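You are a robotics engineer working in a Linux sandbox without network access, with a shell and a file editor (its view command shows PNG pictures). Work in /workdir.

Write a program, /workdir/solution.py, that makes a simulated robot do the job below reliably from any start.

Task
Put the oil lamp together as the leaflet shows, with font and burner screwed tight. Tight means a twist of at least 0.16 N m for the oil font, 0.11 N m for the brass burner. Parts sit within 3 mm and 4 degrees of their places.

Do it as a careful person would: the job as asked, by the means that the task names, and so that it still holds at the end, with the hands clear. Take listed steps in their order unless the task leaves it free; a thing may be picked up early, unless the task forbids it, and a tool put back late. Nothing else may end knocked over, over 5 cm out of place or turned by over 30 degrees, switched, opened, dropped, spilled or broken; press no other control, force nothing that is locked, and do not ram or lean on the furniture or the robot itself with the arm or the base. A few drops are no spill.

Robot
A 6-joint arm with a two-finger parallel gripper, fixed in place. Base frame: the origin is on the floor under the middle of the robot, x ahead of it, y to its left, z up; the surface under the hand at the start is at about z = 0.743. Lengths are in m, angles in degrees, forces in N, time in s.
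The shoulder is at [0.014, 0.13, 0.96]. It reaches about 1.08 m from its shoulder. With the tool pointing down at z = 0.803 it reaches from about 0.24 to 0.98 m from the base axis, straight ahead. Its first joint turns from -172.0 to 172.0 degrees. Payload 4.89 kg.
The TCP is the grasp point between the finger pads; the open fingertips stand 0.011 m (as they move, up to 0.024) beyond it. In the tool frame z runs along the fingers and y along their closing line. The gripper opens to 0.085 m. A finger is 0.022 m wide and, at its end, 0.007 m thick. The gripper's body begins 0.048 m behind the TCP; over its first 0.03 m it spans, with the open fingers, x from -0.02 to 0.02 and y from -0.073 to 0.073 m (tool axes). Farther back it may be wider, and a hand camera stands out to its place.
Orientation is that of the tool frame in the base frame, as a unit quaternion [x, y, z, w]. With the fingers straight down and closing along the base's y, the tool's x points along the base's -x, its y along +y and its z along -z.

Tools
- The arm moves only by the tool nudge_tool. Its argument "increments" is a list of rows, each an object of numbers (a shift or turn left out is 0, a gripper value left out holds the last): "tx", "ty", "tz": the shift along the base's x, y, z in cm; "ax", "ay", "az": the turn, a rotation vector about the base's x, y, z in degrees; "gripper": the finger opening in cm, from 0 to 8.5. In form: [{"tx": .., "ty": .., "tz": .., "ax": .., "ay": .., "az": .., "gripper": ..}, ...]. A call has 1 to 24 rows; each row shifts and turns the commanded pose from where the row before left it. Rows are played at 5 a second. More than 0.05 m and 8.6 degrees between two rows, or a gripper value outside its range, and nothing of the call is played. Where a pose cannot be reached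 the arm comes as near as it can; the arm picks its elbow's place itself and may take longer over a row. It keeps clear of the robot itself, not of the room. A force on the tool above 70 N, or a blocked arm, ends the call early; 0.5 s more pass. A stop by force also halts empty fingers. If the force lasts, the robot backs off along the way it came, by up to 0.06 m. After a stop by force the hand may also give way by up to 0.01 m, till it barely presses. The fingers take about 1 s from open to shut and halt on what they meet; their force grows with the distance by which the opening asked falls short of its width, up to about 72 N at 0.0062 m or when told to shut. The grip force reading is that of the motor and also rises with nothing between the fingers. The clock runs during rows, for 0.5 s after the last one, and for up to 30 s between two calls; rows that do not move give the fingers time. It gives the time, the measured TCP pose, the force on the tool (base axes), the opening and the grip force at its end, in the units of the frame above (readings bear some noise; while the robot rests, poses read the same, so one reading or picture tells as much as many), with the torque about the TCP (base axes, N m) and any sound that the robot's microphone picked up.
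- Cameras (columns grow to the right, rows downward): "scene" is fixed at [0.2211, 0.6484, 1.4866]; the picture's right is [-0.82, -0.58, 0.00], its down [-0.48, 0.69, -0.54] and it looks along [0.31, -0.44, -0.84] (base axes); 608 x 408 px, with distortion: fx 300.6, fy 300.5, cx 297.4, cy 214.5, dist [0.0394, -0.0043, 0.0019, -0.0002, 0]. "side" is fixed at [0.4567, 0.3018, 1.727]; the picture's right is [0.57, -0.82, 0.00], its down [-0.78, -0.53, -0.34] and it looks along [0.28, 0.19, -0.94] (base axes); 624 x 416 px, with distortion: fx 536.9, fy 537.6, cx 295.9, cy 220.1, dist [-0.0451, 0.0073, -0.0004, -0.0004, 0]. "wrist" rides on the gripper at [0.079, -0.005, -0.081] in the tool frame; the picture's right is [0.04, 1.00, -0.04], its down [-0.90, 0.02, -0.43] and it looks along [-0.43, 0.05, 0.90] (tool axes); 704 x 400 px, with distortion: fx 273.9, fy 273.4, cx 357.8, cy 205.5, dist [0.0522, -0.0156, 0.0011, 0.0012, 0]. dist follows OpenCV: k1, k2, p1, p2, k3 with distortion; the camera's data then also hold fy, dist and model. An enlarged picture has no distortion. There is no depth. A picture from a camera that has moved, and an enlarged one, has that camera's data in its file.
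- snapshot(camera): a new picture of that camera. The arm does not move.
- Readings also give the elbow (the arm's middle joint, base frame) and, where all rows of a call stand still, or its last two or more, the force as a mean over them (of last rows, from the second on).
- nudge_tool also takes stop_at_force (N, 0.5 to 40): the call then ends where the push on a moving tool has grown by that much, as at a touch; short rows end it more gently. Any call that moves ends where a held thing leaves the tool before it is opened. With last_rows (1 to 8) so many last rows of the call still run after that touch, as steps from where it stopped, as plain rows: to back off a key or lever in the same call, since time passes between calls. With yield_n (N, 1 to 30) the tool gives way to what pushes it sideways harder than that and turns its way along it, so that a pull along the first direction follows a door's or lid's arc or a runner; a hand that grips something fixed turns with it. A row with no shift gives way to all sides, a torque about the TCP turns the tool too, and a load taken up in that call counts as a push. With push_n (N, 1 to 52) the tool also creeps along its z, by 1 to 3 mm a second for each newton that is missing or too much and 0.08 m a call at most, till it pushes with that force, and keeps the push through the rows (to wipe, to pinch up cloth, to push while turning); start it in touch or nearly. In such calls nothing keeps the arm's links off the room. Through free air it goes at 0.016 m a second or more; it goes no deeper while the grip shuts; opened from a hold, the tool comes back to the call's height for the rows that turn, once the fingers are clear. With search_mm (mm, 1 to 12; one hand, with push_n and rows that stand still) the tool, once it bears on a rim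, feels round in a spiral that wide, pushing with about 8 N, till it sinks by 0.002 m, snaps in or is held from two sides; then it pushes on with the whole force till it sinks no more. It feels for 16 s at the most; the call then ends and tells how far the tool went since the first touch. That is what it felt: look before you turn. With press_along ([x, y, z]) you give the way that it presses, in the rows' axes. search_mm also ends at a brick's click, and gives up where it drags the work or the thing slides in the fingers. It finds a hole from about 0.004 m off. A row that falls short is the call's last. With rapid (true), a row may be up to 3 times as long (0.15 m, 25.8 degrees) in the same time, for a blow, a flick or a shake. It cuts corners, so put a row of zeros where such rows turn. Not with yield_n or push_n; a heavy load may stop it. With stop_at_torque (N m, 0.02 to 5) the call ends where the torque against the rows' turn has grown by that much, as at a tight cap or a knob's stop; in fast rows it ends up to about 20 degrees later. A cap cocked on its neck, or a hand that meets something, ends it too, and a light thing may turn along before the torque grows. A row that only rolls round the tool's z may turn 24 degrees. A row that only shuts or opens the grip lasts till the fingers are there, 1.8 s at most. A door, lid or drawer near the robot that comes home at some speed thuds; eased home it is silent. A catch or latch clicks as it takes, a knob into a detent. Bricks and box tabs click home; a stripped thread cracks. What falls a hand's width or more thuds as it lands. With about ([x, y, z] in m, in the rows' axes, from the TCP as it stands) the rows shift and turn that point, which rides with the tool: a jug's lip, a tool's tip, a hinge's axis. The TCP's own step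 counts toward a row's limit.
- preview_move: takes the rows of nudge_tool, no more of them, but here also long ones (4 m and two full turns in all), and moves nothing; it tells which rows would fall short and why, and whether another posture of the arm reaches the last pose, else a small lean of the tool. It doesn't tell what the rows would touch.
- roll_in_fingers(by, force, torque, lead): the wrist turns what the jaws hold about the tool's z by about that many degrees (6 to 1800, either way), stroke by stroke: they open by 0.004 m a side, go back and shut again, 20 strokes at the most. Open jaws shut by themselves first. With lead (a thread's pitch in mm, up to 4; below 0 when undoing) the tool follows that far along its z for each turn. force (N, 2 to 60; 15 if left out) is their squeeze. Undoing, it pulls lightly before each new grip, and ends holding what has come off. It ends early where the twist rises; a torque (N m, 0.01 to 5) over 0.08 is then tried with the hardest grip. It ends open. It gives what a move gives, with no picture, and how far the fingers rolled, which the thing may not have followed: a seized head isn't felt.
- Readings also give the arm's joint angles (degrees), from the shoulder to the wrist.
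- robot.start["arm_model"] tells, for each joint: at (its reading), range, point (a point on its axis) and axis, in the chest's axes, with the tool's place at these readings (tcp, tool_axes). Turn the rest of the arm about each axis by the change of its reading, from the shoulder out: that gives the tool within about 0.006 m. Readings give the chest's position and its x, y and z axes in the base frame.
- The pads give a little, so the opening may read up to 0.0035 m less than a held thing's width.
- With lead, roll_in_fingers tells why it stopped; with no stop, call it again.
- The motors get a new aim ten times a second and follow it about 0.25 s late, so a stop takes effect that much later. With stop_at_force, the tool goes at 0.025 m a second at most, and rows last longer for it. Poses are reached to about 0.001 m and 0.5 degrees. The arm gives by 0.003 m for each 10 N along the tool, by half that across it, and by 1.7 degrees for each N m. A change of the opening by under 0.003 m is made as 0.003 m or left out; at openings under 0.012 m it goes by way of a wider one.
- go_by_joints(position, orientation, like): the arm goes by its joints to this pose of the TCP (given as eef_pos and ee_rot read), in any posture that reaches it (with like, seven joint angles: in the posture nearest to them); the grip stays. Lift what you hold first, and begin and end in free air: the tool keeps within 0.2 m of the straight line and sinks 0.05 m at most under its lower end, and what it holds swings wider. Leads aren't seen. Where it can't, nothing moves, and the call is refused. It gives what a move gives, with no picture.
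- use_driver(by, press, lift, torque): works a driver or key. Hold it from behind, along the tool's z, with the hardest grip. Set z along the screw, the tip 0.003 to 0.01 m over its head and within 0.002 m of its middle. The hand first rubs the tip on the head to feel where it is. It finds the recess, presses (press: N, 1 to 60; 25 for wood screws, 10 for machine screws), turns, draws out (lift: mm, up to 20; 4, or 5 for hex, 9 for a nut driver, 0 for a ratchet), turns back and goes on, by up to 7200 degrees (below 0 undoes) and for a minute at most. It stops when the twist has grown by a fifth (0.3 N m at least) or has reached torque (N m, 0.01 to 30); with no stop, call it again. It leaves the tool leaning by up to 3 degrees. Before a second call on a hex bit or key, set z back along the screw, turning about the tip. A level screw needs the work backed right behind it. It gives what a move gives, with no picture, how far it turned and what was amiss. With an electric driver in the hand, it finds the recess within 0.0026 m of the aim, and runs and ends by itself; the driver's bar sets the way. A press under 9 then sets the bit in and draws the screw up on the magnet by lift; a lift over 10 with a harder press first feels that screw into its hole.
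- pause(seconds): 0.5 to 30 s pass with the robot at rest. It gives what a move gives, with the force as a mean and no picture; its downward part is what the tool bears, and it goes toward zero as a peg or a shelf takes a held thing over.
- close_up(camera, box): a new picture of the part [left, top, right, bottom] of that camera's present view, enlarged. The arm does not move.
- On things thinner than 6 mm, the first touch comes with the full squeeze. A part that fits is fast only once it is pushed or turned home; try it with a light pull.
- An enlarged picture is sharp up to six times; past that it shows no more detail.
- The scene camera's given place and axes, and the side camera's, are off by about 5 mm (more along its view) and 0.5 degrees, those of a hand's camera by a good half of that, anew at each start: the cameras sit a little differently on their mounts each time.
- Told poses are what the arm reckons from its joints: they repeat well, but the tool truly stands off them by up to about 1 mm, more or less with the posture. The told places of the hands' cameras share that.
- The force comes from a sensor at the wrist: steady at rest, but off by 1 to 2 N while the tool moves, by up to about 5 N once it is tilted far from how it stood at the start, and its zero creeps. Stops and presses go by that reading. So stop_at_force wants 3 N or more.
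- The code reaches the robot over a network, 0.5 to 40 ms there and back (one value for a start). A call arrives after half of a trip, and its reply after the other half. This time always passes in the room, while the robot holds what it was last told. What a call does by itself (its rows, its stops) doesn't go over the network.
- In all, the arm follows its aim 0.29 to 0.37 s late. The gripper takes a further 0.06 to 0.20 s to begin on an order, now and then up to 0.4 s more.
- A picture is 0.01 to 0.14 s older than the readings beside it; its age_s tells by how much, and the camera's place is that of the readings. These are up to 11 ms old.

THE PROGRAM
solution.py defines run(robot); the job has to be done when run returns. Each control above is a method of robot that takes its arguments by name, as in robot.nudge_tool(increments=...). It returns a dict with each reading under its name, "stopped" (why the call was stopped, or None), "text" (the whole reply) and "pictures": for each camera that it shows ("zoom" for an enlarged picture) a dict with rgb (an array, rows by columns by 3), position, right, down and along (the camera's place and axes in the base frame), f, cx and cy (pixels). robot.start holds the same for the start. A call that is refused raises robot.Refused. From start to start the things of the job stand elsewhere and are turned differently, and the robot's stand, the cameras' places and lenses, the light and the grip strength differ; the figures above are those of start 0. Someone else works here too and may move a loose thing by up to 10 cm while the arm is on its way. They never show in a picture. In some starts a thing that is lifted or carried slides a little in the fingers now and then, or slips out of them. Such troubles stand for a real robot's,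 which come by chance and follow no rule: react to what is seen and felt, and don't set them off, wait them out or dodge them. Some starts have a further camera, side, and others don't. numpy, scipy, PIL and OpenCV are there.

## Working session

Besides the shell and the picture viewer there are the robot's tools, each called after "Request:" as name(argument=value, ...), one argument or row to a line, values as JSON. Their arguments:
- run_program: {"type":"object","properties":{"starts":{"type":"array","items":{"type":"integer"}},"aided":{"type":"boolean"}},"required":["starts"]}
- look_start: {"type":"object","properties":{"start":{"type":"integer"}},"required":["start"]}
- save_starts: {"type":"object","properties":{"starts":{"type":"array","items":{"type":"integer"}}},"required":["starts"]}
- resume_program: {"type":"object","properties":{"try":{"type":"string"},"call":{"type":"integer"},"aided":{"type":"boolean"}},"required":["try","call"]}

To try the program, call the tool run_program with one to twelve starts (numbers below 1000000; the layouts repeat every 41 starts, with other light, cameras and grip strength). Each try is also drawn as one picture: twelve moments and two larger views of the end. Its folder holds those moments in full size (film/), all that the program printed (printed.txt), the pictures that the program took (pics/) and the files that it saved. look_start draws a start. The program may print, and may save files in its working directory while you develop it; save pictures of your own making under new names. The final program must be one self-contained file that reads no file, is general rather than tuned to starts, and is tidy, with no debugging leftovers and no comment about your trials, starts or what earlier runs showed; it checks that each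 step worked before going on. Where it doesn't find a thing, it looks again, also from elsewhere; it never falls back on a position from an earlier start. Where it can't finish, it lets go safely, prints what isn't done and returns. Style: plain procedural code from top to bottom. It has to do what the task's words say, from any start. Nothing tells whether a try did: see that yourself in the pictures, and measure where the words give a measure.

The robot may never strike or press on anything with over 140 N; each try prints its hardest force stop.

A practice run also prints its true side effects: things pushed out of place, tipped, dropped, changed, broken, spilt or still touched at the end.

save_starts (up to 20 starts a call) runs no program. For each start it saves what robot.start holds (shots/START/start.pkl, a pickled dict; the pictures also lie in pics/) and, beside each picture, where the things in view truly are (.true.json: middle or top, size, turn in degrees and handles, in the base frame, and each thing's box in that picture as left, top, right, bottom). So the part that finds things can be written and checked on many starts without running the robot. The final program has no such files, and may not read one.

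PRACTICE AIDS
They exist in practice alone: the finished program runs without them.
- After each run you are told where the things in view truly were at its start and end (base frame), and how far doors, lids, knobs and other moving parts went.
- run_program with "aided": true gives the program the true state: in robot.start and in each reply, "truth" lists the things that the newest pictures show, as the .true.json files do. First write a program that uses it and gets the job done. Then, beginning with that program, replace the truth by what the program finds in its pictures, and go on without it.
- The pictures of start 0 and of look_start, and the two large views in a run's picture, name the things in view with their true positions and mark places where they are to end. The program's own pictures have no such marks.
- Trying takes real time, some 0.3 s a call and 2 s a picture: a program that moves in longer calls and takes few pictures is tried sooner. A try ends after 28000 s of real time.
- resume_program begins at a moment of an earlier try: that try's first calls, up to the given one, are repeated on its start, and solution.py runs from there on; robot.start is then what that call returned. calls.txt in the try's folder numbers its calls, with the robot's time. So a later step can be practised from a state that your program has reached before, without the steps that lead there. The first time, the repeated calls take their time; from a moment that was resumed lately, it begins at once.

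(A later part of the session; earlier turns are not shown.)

View /tmp/b.png

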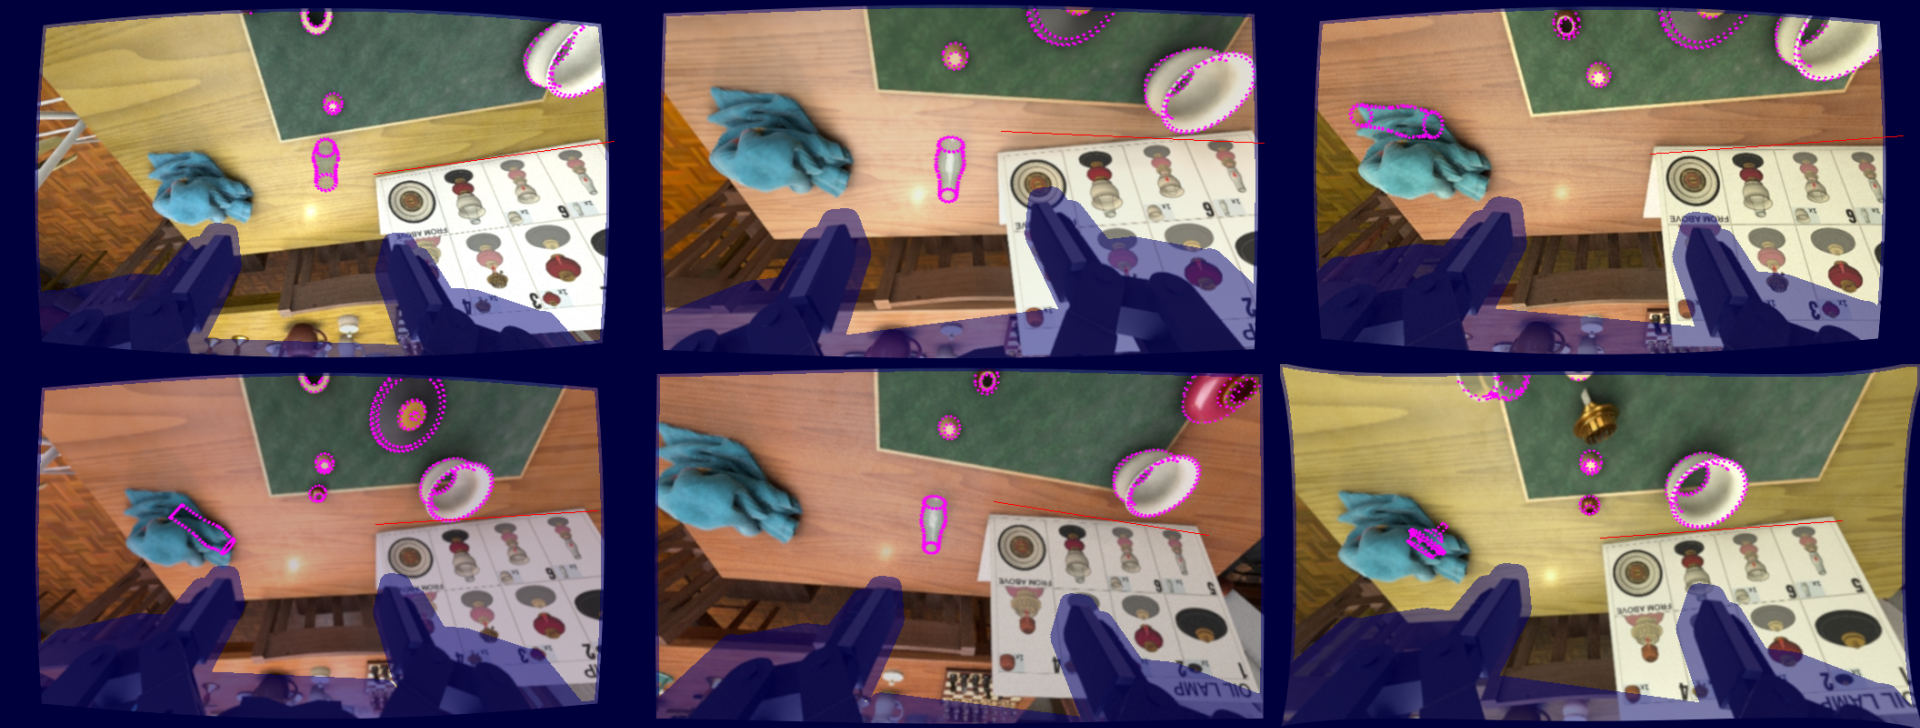

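```bash
cd /workdir && ls . src dev runs && cat src/a_head.py src/b_geom.py src/c_arm.py
```

```text
.:
dev
dump.py
mont.py
pics
runs
shots
solution.py
src
start0

dev:
e1.py
e2.py
e3.py
e4.py
e5.py
e6.py
ed.py
grid.py
lib0.py
t1.py
t2.py
t3.py
tile.py
tl.py

runs:
002_start1
005_start1
006_start1
007_start1
008_start20
008_start21
008_start26
008_start28
008_start7
008_start8
009_start1
009_start28
009_start5
010_start410
010_start413
010_start414
010_start417
010_start418
010_start419
010_start421
010_start430
010_start431
010_start435
010_start436
010_start438

src:
a_head.py
b_geom.py
c_arm.py
d_cam.py
e_fit.py
f_find.py
"""Put the oil lamp together: foot, font, burner, flame dome, chimney, shade.

Every part is a solid of revolution. Its pose is found by laying its outline over the edges in
pictures from the wrist camera. Grasps and paths are checked against the same shapes.
Poses are 4 x 4 matrices in the base frame, in metres; a part's origin is the middle of its underside.
"""
import itertools
from functools import lru_cache

import cv2
import numpy as np
from scipy.spatial.transform import Rotation

MM = 0.001
UP = np.array([0.0, 0.0, 1.0])
TOLD_TABLE_HEIGHT = 0.743
BOARD_THICKNESS = 0.008
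FELT_SIZE = np.array([0.488, 0.248])

# Half sections (radius, height) in mm at full size: out along the underside, up the outside, down the inside.
SECTIONS = {
    "foot": [(0, 0), (57.9, 0), (57.9, 8.2), (56, 10), (50, 10), (48.5, 15.2), (45, 17), (30, 20), (18, 26),
             (20.1, 29), (16.3, 32.2), (18.1, 37), (4.6, 37), (4.6, 48.8), (0, 48.8)],
    "font": [(0, 12), (5, 12), (5, 0), (18, 0), (18, 12), (31, 18), (40.2, 27.4), (43, 36), (40.4, 45.2), (31, 51.3),
             (18.9, 55), (18.9, 66.6), (13, 66.6), (13, 51.4), (38, 36), (16, 15), (0, 15)],
    "burner": [(0, 0), (5, 0), (5, 22), (10.5, 22), (12.3, 24), (12.3, 30.2), (18, 30.2), (18, 34), (23, 42.5),
               (33.2, 42.5), (33.2, 45.6), (27.5, 45.6), (27.5, 49.5), (23.9, 49.5), (23.9, 61.4), (22.9, 61.4),
               (22.9, 45.6), (12.8, 45.6), (12.8, 50.4), (0, 53)],
    "dome": [(13.8, 0), (16.5, 0), (16.5, 12.5), (14.7, 19), (10.6, 23.5), (8.7, 23.5), (12.1, 18.7), (13.8, 12)],
    "chimney": [(19.1, 0), (21.6, 0), (21.6, 17), (24.7, 29), (26, 40), (24.8, 52.4), (20.1, 70.5), (18.2, 90),
                (18.1, 126), (15.5, 126), (15.8, 90), (17.7, 70.5), (22.2, 52), (23.7, 40), (22.1, 28.5), (19.1, 16.5)],
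    "shade": [(28.5, 0), (31.7, 0), (31.7, 8.6), (40, 15.9), (46.1, 29.7), (46.4, 40.7), (44.8, 51.8), (43.3, 61.4),
              (45.9, 70.2), (51.3, 76.6), (48, 76.6), (42.6, 69.7), (40.1, 61), (41.5, 52), (43.2, 40.7),
              (42.9, 30), (36.8, 16), (28.5, 8.2)],
    "knob": [(18, 31), (39.5, 31), (39.5, 41.5), (18, 41.5)],
    "cup": [(12.7, 0), (21.2, 0), (21.2, 33), (12.7, 33)],
    "post": [(0, 0), (17, 0), (17, 4), (8.6, 16.3), (0, 16.3)],
}
ORDER = ["foot", "font", "burner", "dome", "chimney", "shade"]
FIXTURES = ["cup", "post"]
RESTING_TILTS = {"foot": [0], "shade": [0, 50, 83, 180], "font": [0, 51, 132, 180], "cup": [0],
                 "burner": [0, 35, 54, 120, 180], "dome": [0, 20, 92, 180], "post": [0], "chimney": [0, 95, 180]}

state = {}


# ---------------------------------------------------------------- geometry

def unit(v):
    v = np.asarray(v, float)
    return v / (np.linalg.norm(v, axis=-1, keepdims=True) + 1e-12)


def heading(degrees):
    return np.array([np.cos(np.radians(degrees)), np.sin(np.radians(degrees)), 0.0])


def bearing(v):
    return np.degrees(np.arctan2(v[1], v[0]))


def angle(a, b):
    return np.degrees(np.arccos(np.clip(unit(a) @ unit(b), -1, 1)))


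def frame(origin, z=UP, x=(0.8, 0.6, 0.01)):
    """The pose at origin with this z axis, and its x axis as near to x as can be."""
    z = unit(z)
    x = unit(np.asarray(x) - z * (z @ np.asarray(x)))
    pose = np.eye(4)
    pose[:3] = np.column_stack([x, np.cross(z, x), z, origin])
    return pose


def motion(shift=(0, 0, 0), turn=(0, 0, 0)):
    pose = np.eye(4)
    pose[:3, :3] = cv2.Rodrigues(np.radians(np.asarray(turn, float)))[0]
    pose[:3, 3] = shift
    return pose


def shifted(pose, by):
    return motion(by) @ pose


def inverse(pose):
    return np.linalg.inv(pose)


def apply(pose, points):
    return np.asarray(points, float) @ pose[:3, :3].T + pose[:3, 3]


def on_axis(pose, height_mm):
    return pose[:3, 3] + pose[:3, 2] * height_mm * MM * state["scale"]


def tilt(pose):
    return angle(pose[:3, 2], UP)


# ---------------------------------------------------------------- shapes of the parts and of the hand

def revolve(radius, height, azimuth):
    return np.stack(np.broadcast_arrays(radius * np.cos(azimuth), radius * np.sin(azimuth), height), -1)


@lru_cache
def extent(name):
    """Height of a part's middle, and the radius of the ball round it that holds the part, in mm."""
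    section = np.array(SECTIONS[name], float)
    centre = (section[:, 1].min() + section[:, 1].max()) / 2
    return centre, np.hypot(section[:, 0], section[:, 1] - centre).max()


def middle(name, pose):
    return on_axis(pose, extent(name)[0])


@lru_cache
def distance_table(name):
    """Signed distance from the section in mm, on a grid of 0.2 mm that starts 40 mm under the part."""
    solid = np.zeros((1050, 500), np.uint8)
    cv2.fillPoly(solid, [np.round((np.array(SECTIONS[name]) + [0, 40]) * 5).astype(np.int32)], 1)
    return (cv2.distanceTransform(1 - solid, cv2.DIST_L2, 5) - cv2.distanceTransform(solid, cv2.DIST_L2, 5)) / 5


def section_distance(name, points_mm):
    table = distance_table(name)
    row, column = (points_mm[..., 2] + 40) * 5, np.hypot(points_mm[..., 0], points_mm[..., 1]) * 5
    i, j = np.clip(row, 0, table.shape[0] - 1), np.minimum(column, table.shape[1] - 1)
    return table[np.rint(i).astype(int), np.rint(j).astype(int)] + np.hypot(row - i, column - j) / 5


def to_part(pose, points):
    return (points - pose[:3, 3]) @ pose[:3, :3] / (MM * state["scale"])


def from_part(pose, points_mm):
    return apply(pose, points_mm * MM * state["scale"])


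@lru_cache
def skin(name, spacing):
    """Samples of the circles at the section's corners, and of the section's sides."""
    section = np.array(SECTIONS[name], float)
    along = unit(np.roll(section, -1, 0) - section)
    circles, sides = [], []
    for i, (radius, height) in enumerate(section):
        before, after, following = along[i - 1], along[i], section[(i + 1) % len(section)]
        if radius > 0:
            azimuth = np.linspace(0, 2 * np.pi, int(2 * np.pi * radius / spacing) + 2, endpoint=False) + i
            bend = np.degrees(np.arctan2(before[0] * after[1] - before[1] * after[0], before @ after))
            circles.append(np.column_stack([revolve(radius, height, azimuth), revolve(1, 0, azimuth + np.pi / 2),
                                            revolve(before[1], -before[0], azimuth),
                                            revolve(after[1], -after[0], azimuth), np.full(len(azimuth), bend)]))
        count = int(np.linalg.norm(following - section[i]) / spacing + 0.5)
        if abs(after[1]) > 0.05 and radius + following[0] > 0:
            sides += [[*(section[i] + (following - section[i]) * (k + 0.5) / count), *after] for k in range(count)]
    return np.vstack(circles), np.array(sides)


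def hidden_by(name, points_mm, eye_mm):
    """Which of the points the part hides from the eye, all in the part's frame."""
    centre, radius = extent(name)
    rays = unit(eye_mm - points_mm)
    nearest = np.sum(([0, 0, centre] - points_mm) * rays, 1)
    near = np.linalg.norm(points_mm + rays * np.maximum(nearest, 0)[:, None] - [0, 0, centre], axis=1) < radius
    steps = np.maximum(nearest[near, None] + np.arange(-radius, radius, 1.0), 1.0)
    depth = section_distance(name, points_mm[near, None] + rays[near, None] * steps[..., None])
    near[near] = (depth < -0.45).any(1)
    return near


def outline(name, pose, eye, spacing):
    """Points (mm) and tangents, in the part's frame, of the creases and contours that show from the eye."""
    circles, sides = skin(name, spacing)
    eye = to_part(pose, eye)
    sight = eye - circles[:, :3]
    first, second = np.sum(circles[:, 6:9] * sight, 1) > 0, np.sum(circles[:, 9:12] * sight, 1) > 0
    glass = name == "chimney"
    shown = ((first != second) & ((circles[:, 12] > 0) | glass)) | ((abs(circles[:, 12]) > 42) & (first | second | glass))
    points, tangents = [circles[shown, :3]], [circles[shown, 3:6]]
    cosine = (sides[:, 0] - sides[:, 2] / sides[:, 3] * (sides[:, 1] - eye[2])) / (np.hypot(*eye[:2]) + 1e-9)
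    grazed = sides[abs(cosine) < 1]
    for sign in (-1, 1):
        azimuth = np.arctan2(eye[1], eye[0]) + sign * np.arccos(cosine[abs(cosine) < 1])
        points.append(revolve(grazed[:, 0], grazed[:, 1], azimuth))
        tangents.append(revolve(grazed[:, 2], grazed[:, 3], azimuth))
    points, tangents = np.vstack(points), np.vstack(tangents)
    seen = np.full(len(points), True) if glass else ~hidden_by(name, points, eye)
    return points[seen], tangents[seen]


def fingertip(width):
    """How far the fingertips stand beyond the TCP at this opening."""
    return np.sqrt(0.0572 ** 2 - (width / 2 - 0.0055) ** 2) - 0.0326


def hand_blocks(width):
    """The hand as blocks of 2 x 2 x 2 corners in the tool frame. The first six are pads, finger backs and knuckles."""
    y, tip = width / 2 / MM, fingertip(width) / MM
    fingers = [(11, (y, y + 7, tip), (y, y + 7, tip - 38)),
               (8, (y + 7, y + 13, tip - 7), (y + 7, y + 14, tip - 38)),
               (18, (y + 3, y + 16, tip - 39), (y + 1, y + 34, tip - 47)),
               (19, (y + 1, y + 34, tip - 47), (8, 73, -78))]
    body = [((-20, 20), (-25, 25, -48), (-42, 42, -78)),
            ((-58, 40), (-42, 42, -83), (-42, 42, -140)),
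            ((62, 108), (-24, 20, -76), (-24, 20, -115))]
    blocks = [((-x, x), *[(side * a, side * b, z) for a, b, z in ends]) for x, *ends in fingers for side in (-1, 1)]
    return np.array([[[[(x, y, z) for x in xs] for y in ys] for *ys, z in ends] for xs, *ends in blocks + body]) * MM


@lru_cache
def hand_points(width_mm):
    """Points over the hand's surface, closest together on the fingers."""
    points = []
    for index, block in enumerate(hand_blocks(width_mm * MM)):
        counts = [int(np.linalg.norm(np.diff(block, axis=k), axis=-1).max() / (0.006 if index < 4 else 0.014)) + 2
                  for k in range(3)]
        grid = np.array(list(itertools.product(*[np.linspace(0, 1, n) for n in counts])))
        grid = grid[((grid == 0) | (grid == 1)).any(1)]
        weights = np.stack([1 - grid, grid], -1)
        points.append(np.einsum("ni,nj,nk,ijkc->nc", weights[:, 0], weights[:, 1], weights[:, 2], block))
    return np.vstack(points)


# ---------------------------------------------------------------- the arm

def read_arm(start):
    """Link lengths from the arm model, and the wrist camera's told place on the hand."""
    model = start["arm_model"]
    point, axis = np.array(model["point"]), np.array(model["axis"])
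    state["shoulder"] = point[0] + start["chest position"]
    state["upper"] = np.linalg.norm(np.cross(point[3] - point[1], axis[1]))
    state["fore"] = np.linalg.norm(np.cross(point[4] - point[3], axis[1]))
    state["aside"] = (point[5] - point[0]) @ axis[1]
    state["link"] = abs((point[6] - point[5]) @ axis[5])
    state["hand"] = (np.array(model["tcp"]) - point[5]) @ axis[6]
    note(start)
    state["lens"] = start["pictures"]["wrist"]
    state["mount"] = inverse(state["tool"]) @ camera_pose(state["lens"])
    state["aim"] = state["tool"]


def wrist_axes(position, z):
    """The wrist's centre, the normal of the arm's plane and the direction of the wrist link."""
    wrist = position - z * state["hand"]
    out = wrist - state["shoulder"]
    normal = heading(bearing(out) - np.degrees(np.arcsin(min(1, state["aside"] / np.hypot(*out[:2])))) + 90)
    return wrist, normal, unit(np.cross(z, normal))


def roll_of(tool):
    """The angle of the last joint at this tool pose."""
    link = wrist_axes(tool[:3, 3], tool[:3, 2])[2]
    return np.degrees(np.arctan2(tool[:3, 1] @ link, -tool[:3, 0] @ link))


def tool_pose(position, z, roll):
    z = unit(z)
    return frame(position, z, -wrist_axes(position, z)[2]) @ motion(turn=(0, 0, roll))


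def arm_points(tool, spare=0.006):
    """Points along the wrist and forearm, or None where the pose is out of easy reach."""
    wrist, normal, link = wrist_axes(tool[:3, 3], tool[:3, 2])
    knuckle = wrist - link * state["link"]
    end = knuckle - normal * state["aside"]
    out = end - state["shoulder"]
    span, upper, fore = np.linalg.norm(out), state["upper"], state["fore"]
    if span > upper + fore - spare or out @ np.cross(normal, UP) < 0.2 or abs(tool[:3, 2] @ normal) > 0.93:
        return None
    along = (span ** 2 + upper ** 2 - fore ** 2) / (2 * span)
    elbow = state["shoulder"] + unit(out) * along + np.cross(unit(out), normal) * np.sqrt(upper ** 2 - along ** 2)
    forearm = np.linspace(end, elbow, 8)
    hand = apply(tool, [(0.09, 0, -0.1), (0, 0, -0.1), (0, 0, 0)])
    if np.linalg.norm(hand[:, None] - forearm, axis=-1).min() < 0.13:
        return None
    return np.vstack([wrist + tool[:3, 2] * 0.06, np.linspace(wrist, knuckle, 3), (knuckle + end) / 2, forearm])


def note(reply):
    state["tool"] = np.eye(4)
    state["tool"][:3] = np.column_stack([Rotation.from_quat(reply["ee_rot"]).as_matrix(), reply["eef_pos"]])
    state["width"] = reply["width"]
    return reply


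def row(start, end):
    shift = (end[:3, 3] - start[:3, 3]) * 100
    turn = Rotation.from_matrix(end[:3, :3] @ start[:3, :3].T).as_rotvec(degrees=True)
    return dict(zip(("tx", "ty", "tz", "ax", "ay", "az"), map(float, [*shift, *turn])))


def between(start, end, step=0.04, turn=7.5):
    """Tool poses from start to end on a straight line, with the last joint kept inside its range."""
    rolls = roll_of(start), roll_of(end)
    count = 1
    while True:
        poses = [tool_pose(start[:3, 3] * (1 - t) + end[:3, 3] * t, start[:3, 2] * (1 - t) + end[:3, 2] * t,
                           rolls[0] * (1 - t) + rolls[1] * t) for t in np.linspace(0, 1, count + 1)]
        rows = np.array([list(row(a, b).values()) for a, b in zip(poses, poses[1:])])
        excess = max(np.linalg.norm(rows[:, :3], axis=1).max() / 100 / step, np.linalg.norm(rows[:, 3:], axis=1).max() / turn)
        if excess <= 1:
            return poses[1:]
        count = max(count + 1, int(count * excess))
```

```bash
cd /workdir && cat src/d_cam.py src/e_fit.py src/f_find.py
```

```text
# ---------------------------------------------------------------- pictures

def camera_pose(picture):
    return frame(picture["position"], picture["along"], picture["right"])


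def make_view(picture, on_hand=True):
    """A picture without distortion, with what is needed to project into it."""
    rgb = np.ascontiguousarray(picture["rgb"], np.uint8)
    lens = np.array([[picture["f"], 0, picture["cx"]], [0, picture.get("fy", picture["f"]), picture["cy"]], [0, 0, 1]])
    free = np.full(rgb.shape[:2], 255, np.uint8)
    if "dist" in picture:
        rgb, free = (cv2.undistort(image, lens, np.array(picture["dist"], float)) for image in (rgb, free))
    free = cv2.erode(free, np.ones((7, 7)), borderValue=0)
    view = {"rgb": rgb, "lens": lens, "told": camera_pose(picture), "on_hand": on_hand, "tool": state["tool"]}
    if on_hand:
        margin = int(lens[0, 0] * (0.02 if state["calibrated"] else 0.08))
        for block in hand_blocks(state["width"])[:9]:
            hull = cv2.convexHull(project(view, apply(state["tool"], block.reshape(8, 3))).astype(np.int32))
            cv2.fillConvexPoly(free, hull, 0)
            cv2.polylines(free, [hull], True, 0, margin)
    view["free"] = free == 255
    return view


def camera_of(view):
    return view["told"] @ motion(*state["mount_error"].reshape(2, 3)) if view["on_hand"] else view["told"]


def project(view, points):
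    camera = camera_of(view)
    local = (points - camera[:3, 3]) @ camera[:3, :3]
    return local[..., :2] / np.maximum(local[..., 2:], 0.01) * view["lens"].diagonal()[:2] + view["lens"][:2, 2]


def pixel_size(view, point):
    camera = camera_of(view)
    return (point - camera[:3, 3]) @ camera[:3, 2] / view["lens"][0, 0]


def in_sight(view, pixels):
    rows, columns = view["free"].shape
    return view["free"][np.clip(pixels[..., 1], 0, rows - 1).astype(int), np.clip(pixels[..., 0], 0, columns - 1).astype(int)]


def sample(image, pixels):
    return cv2.remap(image, pixels.astype(np.float32), None, cv2.INTER_LINEAR, borderMode=cv2.BORDER_REPLICATE)


def snapshot(camera="wrist"):
    return make_view(state["robot"].snapshot(camera=camera)["pictures"][camera], camera == "wrist")


def close_up(points, margin):
    """An enlarged wrist picture that holds these points, with a margin round them."""
    lens = state["lens"]
    local = apply(inverse(state["tool"] @ state["mount"] @ motion(*state["mount_error"].reshape(2, 3))), points)
    depth = np.maximum(local[:, 2:], 0.03)
    pixels = local[:, :2] / depth * lens["f"] + [lens["cx"], lens["cy"]]
    size = np.array(lens["rgb"].shape[1::-1])
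    pad = margin * lens["f"] / depth.mean()
    low = np.clip(pixels.min(0) - pad, 0, size - 40)
    high = np.clip(pixels.max(0) + pad, low + 40, size)
    reply = state["robot"].close_up(camera="wrist", box=[int(v) for v in (*low, *high)])
    return make_view(reply["pictures"]["zoom"])


def viewpoint(point, distance, azimuth, elevation):
    """The tool pose from which the wrist camera looks at the point in this direction."""
    sight = heading(azimuth) * np.cos(np.radians(elevation)) - UP * np.sin(np.radians(elevation))
    return frame(point - sight * distance, sight, heading(azimuth + 90)) @ inverse(state["mount"])


# ---------------------------------------------------------------- laying outlines over edges

def tones(view):
    """The picture as lightness and two weighted colour differences, whatever its exposure."""
    if "tones" not in view:
        rgb = view["rgb"].astype(np.float32)
        level = np.log(rgb + 0.35 * rgb.mean())
        view["tones"] = level @ np.array([[0.3, 1.2, 0.5], [0.5, -1.2, 0.5], [0.2, 0, -1.0]], np.float32)
    return view["tones"]


def seen_outline(name, pose, view, spacing, others=()):
    """Outline points that neither the hand nor other parts hide, with their pixels and normals in the view."""
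    eye = camera_of(view)[:3, 3]
    points, tangents = outline(name, pose, eye, spacing)
    world = from_part(pose, points)
    pixels = project(view, world)
    normals = unit(project(view, from_part(pose, points + tangents * 0.1)) - pixels)[:, ::-1] * [1, -1]
    seen = in_sight(view, pixels)
    for other, place in others:
        if other != "chimney":
            seen &= ~hidden_by(other, to_part(place, world), to_part(place, eye))
    return points[seen], pixels[seen], normals[seen]


def nearest_edges(view, pixels, normals, reach):
    """For each pixel, the offset along its normal to the likeliest edge within reach, and that edge's weight."""
    blur = max(1, int(reach / 5))
    if ("blurred", blur) not in view:
        view["blurred", blur] = cv2.GaussianBlur(tones(view), (0, 0), 0.8 * blur)
    offsets = np.arange(-int(reach / blur * 2) - 2, int(reach / blur * 2) + 3) * blur / 2
    line = pixels[:, None] + normals[:, None] * offsets[:, None]
    tangents = normals[:, None, ::-1] * [1, -1] * blur
    profiles = np.array([sample(view["blurred", blur], line + tangents * k) for k in (-2, -1, 0, 1, 2)])
    across = np.linalg.norm(np.gradient(profiles.mean(0), axis=1), axis=-1) * 2
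    lengthwise = np.linalg.norm(profiles[3] - profiles[1], axis=-1) / 2
    strength = np.maximum(across - 1.5 * lengthwise, 0)[:, 1:-1]
    before, here, after = across[:, :-2], across[:, 1:-1], across[:, 2:]
    weight = strength ** 2 / (strength ** 2 + 0.012 ** 2) * (here >= before) * (here > after)
    best = np.arange(len(pixels)), (weight * strength ** 0.3 * np.exp(-(offsets[1:-1] / reach) ** 2 * 1.5)).argmax(1)
    peak = (before - after)[best] / (2 * (before - 2 * here + after)[best] - 1e-9)
    return offsets[1:-1][best[1]] + np.clip(peak, -0.5, 0.5) * blur / 2, weight[best]


def fit(name, pose, views, reaches, others=(), calibrate=False, stiffness=(0.01, 0.01)):
    """Move the part till its outline lies on edges, searching each of the reaches (mm) in turn.

    With calibrate, the size of the parts and the error of the camera's mount are found as well.
    Gives the pose and the share of the outline that found an edge."""
    centre = motion(UP * extent(name)[0] * MM)
    steps = np.array([MM, MM, MM, 1, 1] + ([0.01, MM, MM, MM, 0.1, 0.1, 0.1] if calibrate else []))
    prior = np.array([stiffness[0]] * 3 + [stiffness[1]] * 2 + [0.1] * 7)[:len(steps)]
    scale, mount_error, change = state["scale"], state["mount_error"], np.zeros(len(steps))

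    def changed(by):
        by = by * steps
        if calibrate:
            state["scale"], state["mount_error"] = scale + by[5], mount_error + by[6:]
        return pose @ centre @ motion(by[:3], (*by[3:5], 0)) @ inverse(centre)

    share = 0.0
    for reach in reaches:
        found, now = [], changed(change)
        for view in views:
            size = pixel_size(view, middle(name, now)) / MM
            points, pixels, normals = seen_outline(name, now, view, 1.5 if size < 0.6 else 3.0, others)
            if len(points) > 8 and size > 0:
                offsets, weights = nearest_edges(view, pixels, normals, max(reach / size, 1.5))
                found.append((view, points, pixels + normals * offsets[:, None], normals * size, weights,
                              np.full(len(points), max(reach / 3, 0.6 * size))))
        if not found:
            return now, 0.0

        def misses(by):
            at = changed(by)
            return np.concatenate([np.sum((project(v, from_part(at, p)) - edge) * n, 1) for v, p, edge, n, _, _ in found])

        weights, tolerance = (np.concatenate([entry[k] for entry in found]) for k in (4, 5))
        miss = misses(change)
        slope = np.column_stack([(misses(change + step) - miss) / 0.01 for step in np.eye(len(steps)) * 0.01])
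        step = np.zeros(len(steps))
        for _ in range(4):
            trust = weights / (1 + ((miss + slope @ step) / tolerance) ** 2)
            step = -np.linalg.solve(slope.T * trust @ slope + np.diag(prior), slope.T * trust @ miss + prior * change)
        change = change + step
        share = np.mean(weights * np.exp(-((miss + slope @ step) / tolerance / 1.5) ** 2))
    return changed(change), share


# ---------------------------------------------------------------- finding things

def plane_grid(origin, forward, sideways, step):
    """Points of a level plane, in rows along the x axis of origin and columns along its y axis."""
    x, y = np.meshgrid(np.arange(*forward, step), np.arange(*sideways, step), indexing="ij")
    return apply(origin, np.stack([x, y, 0 * x], -1))


def plane_colours(views, grid):
    """Log colours of the grid's points in each view, masked where the view does not show them."""
    layers = []
    for view in views:
        pixels = project(view, grid)
        layers.append(np.ma.array(np.log(sample(view["rgb"], pixels) + 10.0),
                                  mask=np.repeat(~in_sight(view, pixels)[..., None], 3, -1)))
    return np.ma.stack(layers)


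def felt_patch(views, grid):
    """The green patch most like the board: how far its size is off, its frame (x away from the robot) and length."""
    red, green, blue = np.ma.median(plane_colours(views, grid), 0).filled(0).transpose(2, 0, 1)
    felt = ((green > red + 0.05) & (green > blue - 0.08) & (2 * green > red + blue + 0.1)).astype(np.uint8)
    felt = cv2.morphologyEx(cv2.medianBlur(felt, 3), cv2.MORPH_OPEN, np.ones((3, 3)))
    count, labels, stats, _ = cv2.connectedComponentsWithStats(cv2.morphologyEx(felt, cv2.MORPH_CLOSE, np.ones((5, 5))))
    best = np.inf, None, None
    for label in range(1, count):
        if stats[label, 4] > 200:
            centre, size, turn = cv2.minAreaRect(grid[labels == label][:, :2].astype(np.float32))
            misfit = abs(np.sort(size)[::-1] / FELT_SIZE - 0.97).max()
            forward = heading(turn + 90 * (size[0] > size[1]))
            if misfit < best[0]:
                best = misfit, frame([*centre, grid[0, 0, 2]], UP, forward * np.sign(forward[:2] @ centre)), max(size)
    return best


def rough_board(views):
    """The board's frame from whichever single view shows it best, or None."""
    grid = plane_grid(motion(UP * (TOLD_TABLE_HEIGHT + BOARD_THICKNESS)), (-0.6, 1.3), (-1.3, 1.3), 0.005)
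    misfit, board, _ = min((felt_patch([view], grid) for view in views), key=lambda patch: patch[0])
    return board if misfit < 0.35 else None


def measure_board(views, scales):
    """The board's height, at which the views agree best, then its frame and scale from the rim of its felt."""
    def agreement(rise):
        grid = plane_grid(shifted(state["board"], UP * rise), (-0.15, 0.15), (-0.27, 0.27), 0.002)
        red = plane_colours(views, grid)[..., 0]
        detail = np.array([layer - cv2.GaussianBlur(layer, (0, 0), 3) for layer in red.data]).clip(0, 0.3) * ~red.mask
        return np.sum(detail.sum(0) ** 2 - (detail ** 2).sum(0))

    board = shifted(state["board"], UP * max(np.arange(-0.03, 0.03, 0.001), key=agreement))
    fits = []
    for turn in np.arange(-8, 8.1, 0.5):
        turned = board @ motion(turn=(0, 0, turn))
        colours = np.ma.median(plane_colours(views, plane_grid(turned, (-0.2, 0.2), (-0.32, 0.32), 0.002)), 0).filled(0)
        wood = cv2.GaussianBlur(1.3 * colours[..., 0] - colours[..., 1], (0, 0), 1)
        across = np.gradient(wood, axis=0)[:, 50:270].clip(-0.08, 0.08).mean(1)
        along = np.gradient(wood, axis=1)[45:155].clip(-0.08, 0.08).mean(0)
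        for scale in scales:
            length, depth = np.rint(FELT_SIZE * scale / 0.002).astype(int)
            rows, columns = across[depth:] - across[:-depth], along[length:] - along[:-length]
            centre = (rows.argmax() + depth / 2) * 0.002 - 0.2, (columns.argmax() + length / 2) * 0.002 - 0.32, 0
            fits.append((rows.max() + columns.max(), turned @ motion(centre), scale))
    _, state["board"], state["scale"] = max(fits, key=lambda entry: entry[0])


def part_mask(view, name, pose):
    mask = np.zeros(view["free"].shape, np.uint8)
    pixels = project(view, from_part(pose, skin(name, 6.0)[0][:, :3]))
    return cv2.fillConvexPoly(mask, cv2.convexHull(pixels.astype(np.int32)), 1) > 0


def find_leaflet(views):
    """Front edge and the two ends of the leaflet behind the board, in the board's frame."""
    grid = plane_grid(shifted(state["board"], -UP * BOARD_THICKNESS), (-0.3, 0.36), (-0.6, 0.6), 0.004)
    colours = np.ma.median(plane_colours(views, grid), 0)
    warmth = colours[..., 0] - colours[..., 2]
    local = apply(inverse(state["board"]), grid)
    paper = ((warmth < np.ma.median(warmth[:35, 100:200]) * 0.55) & (warmth > -0.25)).filled(False) & (local[..., 0] > 0.135)
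    paper = cv2.morphologyEx(cv2.medianBlur(paper.astype(np.uint8), 3), cv2.MORPH_CLOSE, np.ones((1, 5)))
    paper = cv2.morphologyEx(paper, cv2.MORPH_OPEN, np.ones((1, 41))) > 0
    if not paper.any():
        return 0.17, -0.6, 0.6
    front = local[paper][:, 0].min()
    low = local[paper & (local[..., 0] < front + 0.05)]
    return front, low[:, 1].min(), low[:, 1].max()


def on_leaflet(points, margin):
    forward, sideways, _ = apply(inverse(state["board"]), points).T
    front, right, left = state["leaflet"]
    return (forward > front - margin) & (sideways > right - margin) & (sideways < left + margin)


def edge_maps(view):
    """How plainly an edge of each of eight directions lies near each pixel."""
    if "edges" not in view:
        image = cv2.GaussianBlur(tones(view), (0, 0), 0.8)
        down, right = np.gradient(image, axis=(0, 1))
        slopes = np.array([np.linalg.norm(right * np.cos(a) + down * np.sin(a), axis=-1)
                           for a in np.arange(8) * np.pi / 8], np.float32)
        strength = np.maximum(slopes - 1.7 * np.roll(slopes, 4, 0), 0)
        maps = np.array([cv2.GaussianBlur(cv2.dilate(layer / (layer + 0.03), np.ones((2, 2))), (0, 0), 0.8) for layer in strength])
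        view["edges"] = maps - maps.mean(0)
    return view["edges"]


def resting_pose(name, place, lean, azimuth):
    """The part leaning by so many degrees, with its middle over the place and its lowest point level with it."""
    radius, height = np.array(SECTIONS[name]).T
    sine, cosine = np.sin(np.radians(lean)), np.cos(np.radians(lean))
    axis = heading(azimuth) * sine + UP * cosine
    rise = -np.min((height - extent(name)[0]) * cosine - radius * sine)
    return frame(place + (UP * rise - axis * extent(name)[0]) * MM * state["scale"], axis)


def resting_turns(name):
    step = 10 if name == "chimney" else 20
    return [(lean, azimuth) for lean in RESTING_TILTS[name] for azimuth in range(0, 360, step if lean % 180 else 360)]


def match(name, pose, shifts, views, maps):
    """How well the part's outline meets edges in the views, for each shift of the pose."""
    total, count = np.zeros(len(shifts)), np.zeros(len(shifts))
    centre = middle(name, pose)
    for view, (edges, free) in zip(views, maps):
        moves = project(view, centre + shifts)
        if in_sight(view, moves).any():
            _, pixels, normals = seen_outline(name, pose, dict(view, free=np.full((1, 1), True)), 5.0)
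            direction = np.rint(np.arctan2(normals[:, 1], normals[:, 0]) / np.pi * 8).astype(int) % 8
            at = np.rint(pixels + (moves - project(view, centre))[:, None]).astype(int)
            index = at[..., 1].clip(0, free.shape[0] - 1) * free.shape[1] + at[..., 0].clip(0, free.shape[1] - 1)
            total += edges.take(index + direction * free.size).mean(1)
            count += free.take(index).mean(1)
    return total / (count + 0.7)


def other_things(name):
    return [(other, pose) for other, pose in state["things"].items() if other != name]


def search(name, views):
    """Likely poses of a loose part anywhere round the board, as (merit, pose), best first."""
    others = other_things(name)
    maps = []
    for view in views:
        taken = np.any([part_mask(view, *thing) for thing in others if thing[0] != "chimney"] + [~view["free"]], 0)
        free = cv2.dilate(taken.astype(np.uint8), np.ones((3, 3))) == 0
        maps.append((edge_maps(view) * free, free))
    shifts = plane_grid(frame((0, 0, 0), UP, state["board"][:3, 0]), (-0.03, 0.031), (-0.03, 0.031), 0.003).reshape(-1, 3)
    tiles = plane_grid(shifted(state["board"], -UP * 0.002), (-0.42, 0.31), (-0.42, 0.43), 0.06).reshape(-1, 3)
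    tiles = tiles[~on_leaflet(tiles, -0.02)]

    def best_in(tile, turn):
        pose = resting_pose(name, tile, *turn)
        scores = match(name, pose, shifts, views, maps) * ~on_leaflet(tile + shifts, 0.005)
        return scores.max(), shifted(pose, shifts[scores.argmax()])

    def variety(tile):
        levels = []
        for view, (edges, free) in zip(views, maps):
            column, line = project(view, tile + UP * 0.02 + shifts * 1.6).astype(int).clip(0, np.array(free.shape)[::-1] - 1).T
            if free[line, column].mean() > 0.3:
                levels.append(np.sort(np.maximum(edges[:, line, column] - 0.15, 0).mean(1))[2])
        return np.median(levels) if levels else 0

    upright, *leaning = resting_turns(name)
    hits = [best_in(tile, upright) for tile in tiles]
    busy = {*np.argsort([variety(tile) for tile in tiles])[-16:], *np.argsort([hit[0] for hit in hits])[-4:]}
    hits += [best_in(tiles[index], turn) for index in busy for turn in leaning]
    kept = []
    for _, pose in sorted(hits, key=lambda hit: -hit[0]):
        if len(kept) < 8 and sum(np.linalg.norm(middle(name, pose) - middle(name, other)) < 0.03 for other in kept) < 4:
            kept.append(pose)
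    fitted = [fit(name, pose, views, (6, 5, 4, 3, 2, 2), others, stiffness=(0.05, 0.05))[0] for pose in kept]
    merits = [match(name, pose, np.zeros((1, 3)), views, maps)[0] * rests(name, pose, 0.006) for pose in fitted]
    return sorted(zip(merits, fitted), key=lambda entry: -entry[0])


def rests(name, pose, slack):
    """Whether the part's lowest point is at the height of the table or of the board."""
    lowest = from_part(pose, skin(name, 6.0)[0][:, :3])[:, 2].min() - state["board"][2, 3]
    return -BOARD_THICKNESS - slack < lowest < slack
```

```bash
cd /workdir && cat dev/ed.py dev/tl.py dev/tile.py dev/t3.py dev/e6.py
```

```text
import re,glob
def setf(name,new):
    for f in sorted(glob.glob('/workdir/src/*.py')):
        s=open(f).read(); m=re.search(r'^def '+name+r'\(.*?(?=^\n\n(?:def |@|# --)|\Z)',s,re.S|re.M)
        if m:
            if new.strip(): s=s[:m.start()]+new.strip('\n')+'\n'+s[m.end():]
            else: s=s[:m.start()].rstrip('\n')+'\n'+s[m.end():]
            open(f,'w').write(s); return
    raise SystemExit('no def '+name)
def rep(a,b):
    hits=[f for f in sorted(glob.glob('/workdir/src/*.py')) if a in open(f).read()]
    if len(hits)!=1 or open(hits[0]).read().count(a)!=1: raise SystemExit(f'{len(hits)} files/multiple for: '+a[:70])
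    s=open(hits[0]).read(); open(hits[0],'w').write(s.replace(a,b))
import glob,pickle,sys,time,os
sys.path.insert(0,'/workdir/dev')
exec(''.join(open(f).read() for f in sorted(glob.glob('/workdir/src/[a-z]_*.py'))))
from tile import tile
np.set_printoptions(precision=4,suppress=True,linewidth=200)
def draw(view,items,spacing=1.5):
    im=view['rgb'][:,:,::-1].copy(); im[~view['free']]=im[~view['free']]//2+np.array([60,0,0],'u1')
    for n,p in items:
        for u in seen_outline(n,p,view,spacing,[o for o in items if o[0]!=n])[1]: cv2.circle(im,(int(u[0]*16),int(u[1]*16)),14,(255,0,255),-1,cv2.LINE_AA,4)
    return im
def load(d):
    D=pickle.load(open(d+'/data.pkl','rb')); state.update(D['state']); return D
import sys,cv2,numpy as np,os
def tile(fs,out,n=4,sz=480,label=True):
    ims=[]
    for f in fs:
        im=cv2.imread(f) if isinstance(f,str) else f
        k=sz/max(im.shape[:2]); im=cv2.resize(im,None,fx=k,fy=k,interpolation=cv2.INTER_AREA if k<1 else cv2.INTER_CUBIC)
        if label and isinstance(f,str): cv2.putText(im,os.path.basename(f)[:-4],(3,14),0,0.5,(0,255,255),1)
        ims.append(im)
    H=max(i.shape[0] for i in ims);W=max(i.shape[1] for i in ims)
    ims=[cv2.copyMakeBorder(i,0,H-i.shape[0],0,W-i.shape[1],0) for i in ims]
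    while len(ims)%n: ims.append(ims[0]*0)
    cv2.imwrite(out,np.vstack([np.hstack(ims[i:i+n]) for i in range(0,len(ims),n)]))
if __name__=='__main__': tile(sys.argv[4:],sys.argv[1],int(sys.argv[2]),int(sys.argv[3]))
exec(open('/workdir/dev/tl.py').read())
ims=[]
for d in sys.argv[2:]:
    D=load(d); T=D['T']; V=D['survey']; t0=time.time()
    state['board']=rough_board(V[:1]); measure_board(V,np.arange(.88,1.08,.004)); state['things']={}; state['leaflet']=find_leaflet(V); s0=state['scale']
    p=search('foot',V)[0][1]; fit('foot',p,V,[3,2,2,2,2,2],calibrate=True); measure_board(V,[s0]); B=state['board']
    o=f"{d[-3:]} dz{(B[2,3]-T['shade']['foot_top_z'][0])*1000:.0f} s{state['scale']/(T['chimney']['size'][2]/0.1256):.3f} "
    if 'board' in T: o+=f"b{np.linalg.norm(B[:2,3]-T['board']['centre'][:2])*1000:.0f}/{bearing(B[:3,0])-90-T['board']['yaw']:.0f} "
    for n in RESTING_TILTS:
        r=search(n,V); m,p=r[0]; state['things'][n]=p
        m2=max([a for a,q in r if np.linalg.norm(middle(n,q)-middle(n,p))>0.02]+[0]); m3=max([a for a,q in r if np.linalg.norm(middle(n,q)-middle(n,p))<0.02 and angle(p[:3,2],q[:3,2])>15]+[0])
        o+=f"| {n[:4]} {m*100:.0f}/{m2*100:.0f}/{m3*100:.0f} "
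        cs=np.median(np.vstack([np.log(v['rgb'][part_mask(v,n,p)&v['free']]+10.) @ np.array([[1,0],[-1,1],[0,-1]]) for v in V]),0); o+='(%.1f %.1f)'%tuple(cs)
        if n in T:
            e=np.linalg.norm(middle(n,p)-T[n]['centre'])*1000; et=tilt(p)-T[n]['tilt']
            if e>9 or abs(et)>(15 if n=='dome' else 6): o+=f"BAD {e:.0f},{et:.0f} "
    L=find_leaflet(V); print(o,np.round(L,2),f'{time.time()-t0:.0f}s',flush=True)
    V[0]=V[3]; im=draw(V[0],list(state['things'].items()),8)
    u=project(V[0],apply(B,[(L[0],L[1],-.008),(L[0],L[2],-.008)])).astype(int); cv2.line(im,u[0],u[1],(0,0,255),1); ims.append(im)
tile(ims,sys.argv[1],3,640)

import pickle
def go(t):
    chain=[state['tool']]+between(state['tool'],t); chain+=[chain[-1]]*2
    rows=[row(a,b) for a,b in zip(chain,chain[1:])]
    for i in range(0,len(rows),24):
        r=note(state['robot'].nudge_tool(increments=rows[i:i+24]))
        if r['stopped'] or 'out of reach' in r['text']: print(r['text'])
def run(robot):
    state.update(robot=robot,scale=1,mount_error=np.zeros(6),calibrated=False); read_arm(robot.start)
    T={t['name'].split()[-1]:t for t in robot.start['truth']}
    out=dict(T=T,state={k:v for k,v in state.items() if k!='robot'},survey=[],start=robot.start)
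    side=make_view(robot.start['pictures']['side'],False)
    g=np.stack(np.meshgrid(np.arange(0,1.2,.005),np.arange(0,1.1,.005),[0.75]),-1)[:,:,0]
    c=sample(side['rgb'],project(side,g)).astype(float); m=((c[...,1]>1.12*c[...,0])&(c[...,1]>0.97*c[...,2])&in_sight(side,project(side,g))).astype('u1')
    n,lab,st,_=cv2.connectedComponentsWithStats(cv2.morphologyEx(m,cv2.MORPH_CLOSE,np.ones((9,9)))); k=1+st[1:,4].argmax()
    rect=cv2.minAreaRect(g[lab==k][:,:2].astype('f4')); C=np.array([*rect[0],0.75]); b=bearing(C)
    go(shifted(state['tool'],UP*(1.08-state['tool'][2,3])))
    for fw,lat,h,az,el in [(-0.36,0.05,0.5,0,56),(-0.17,0.2,0.4,-20,55),(-0.04,0.1,0.38,0,52),(-0.04,-0.12,0.38,0,52),(-0.17,-0.22,0.4,20,55),(-0.3,-0.12,0.44,0,60)]:
        t=viewpoint(C+heading(b+90)*lat+heading(b)*fw+UP*h,0,b+az,el)
        while arm_points(t,0.02) is None and np.hypot(*t[:2,3])>0.6: t=shifted(t,-heading(bearing(t[:3,3]))*0.01)
        go(t); r=robot.snapshot(camera='wrist'); out['survey'].append(make_view(r['pictures']['wrist'])); T.update({t['name'].split()[-1]:t for t in r['truth']})
    pickle.dump(out,open('data.pkl','wb'))
```

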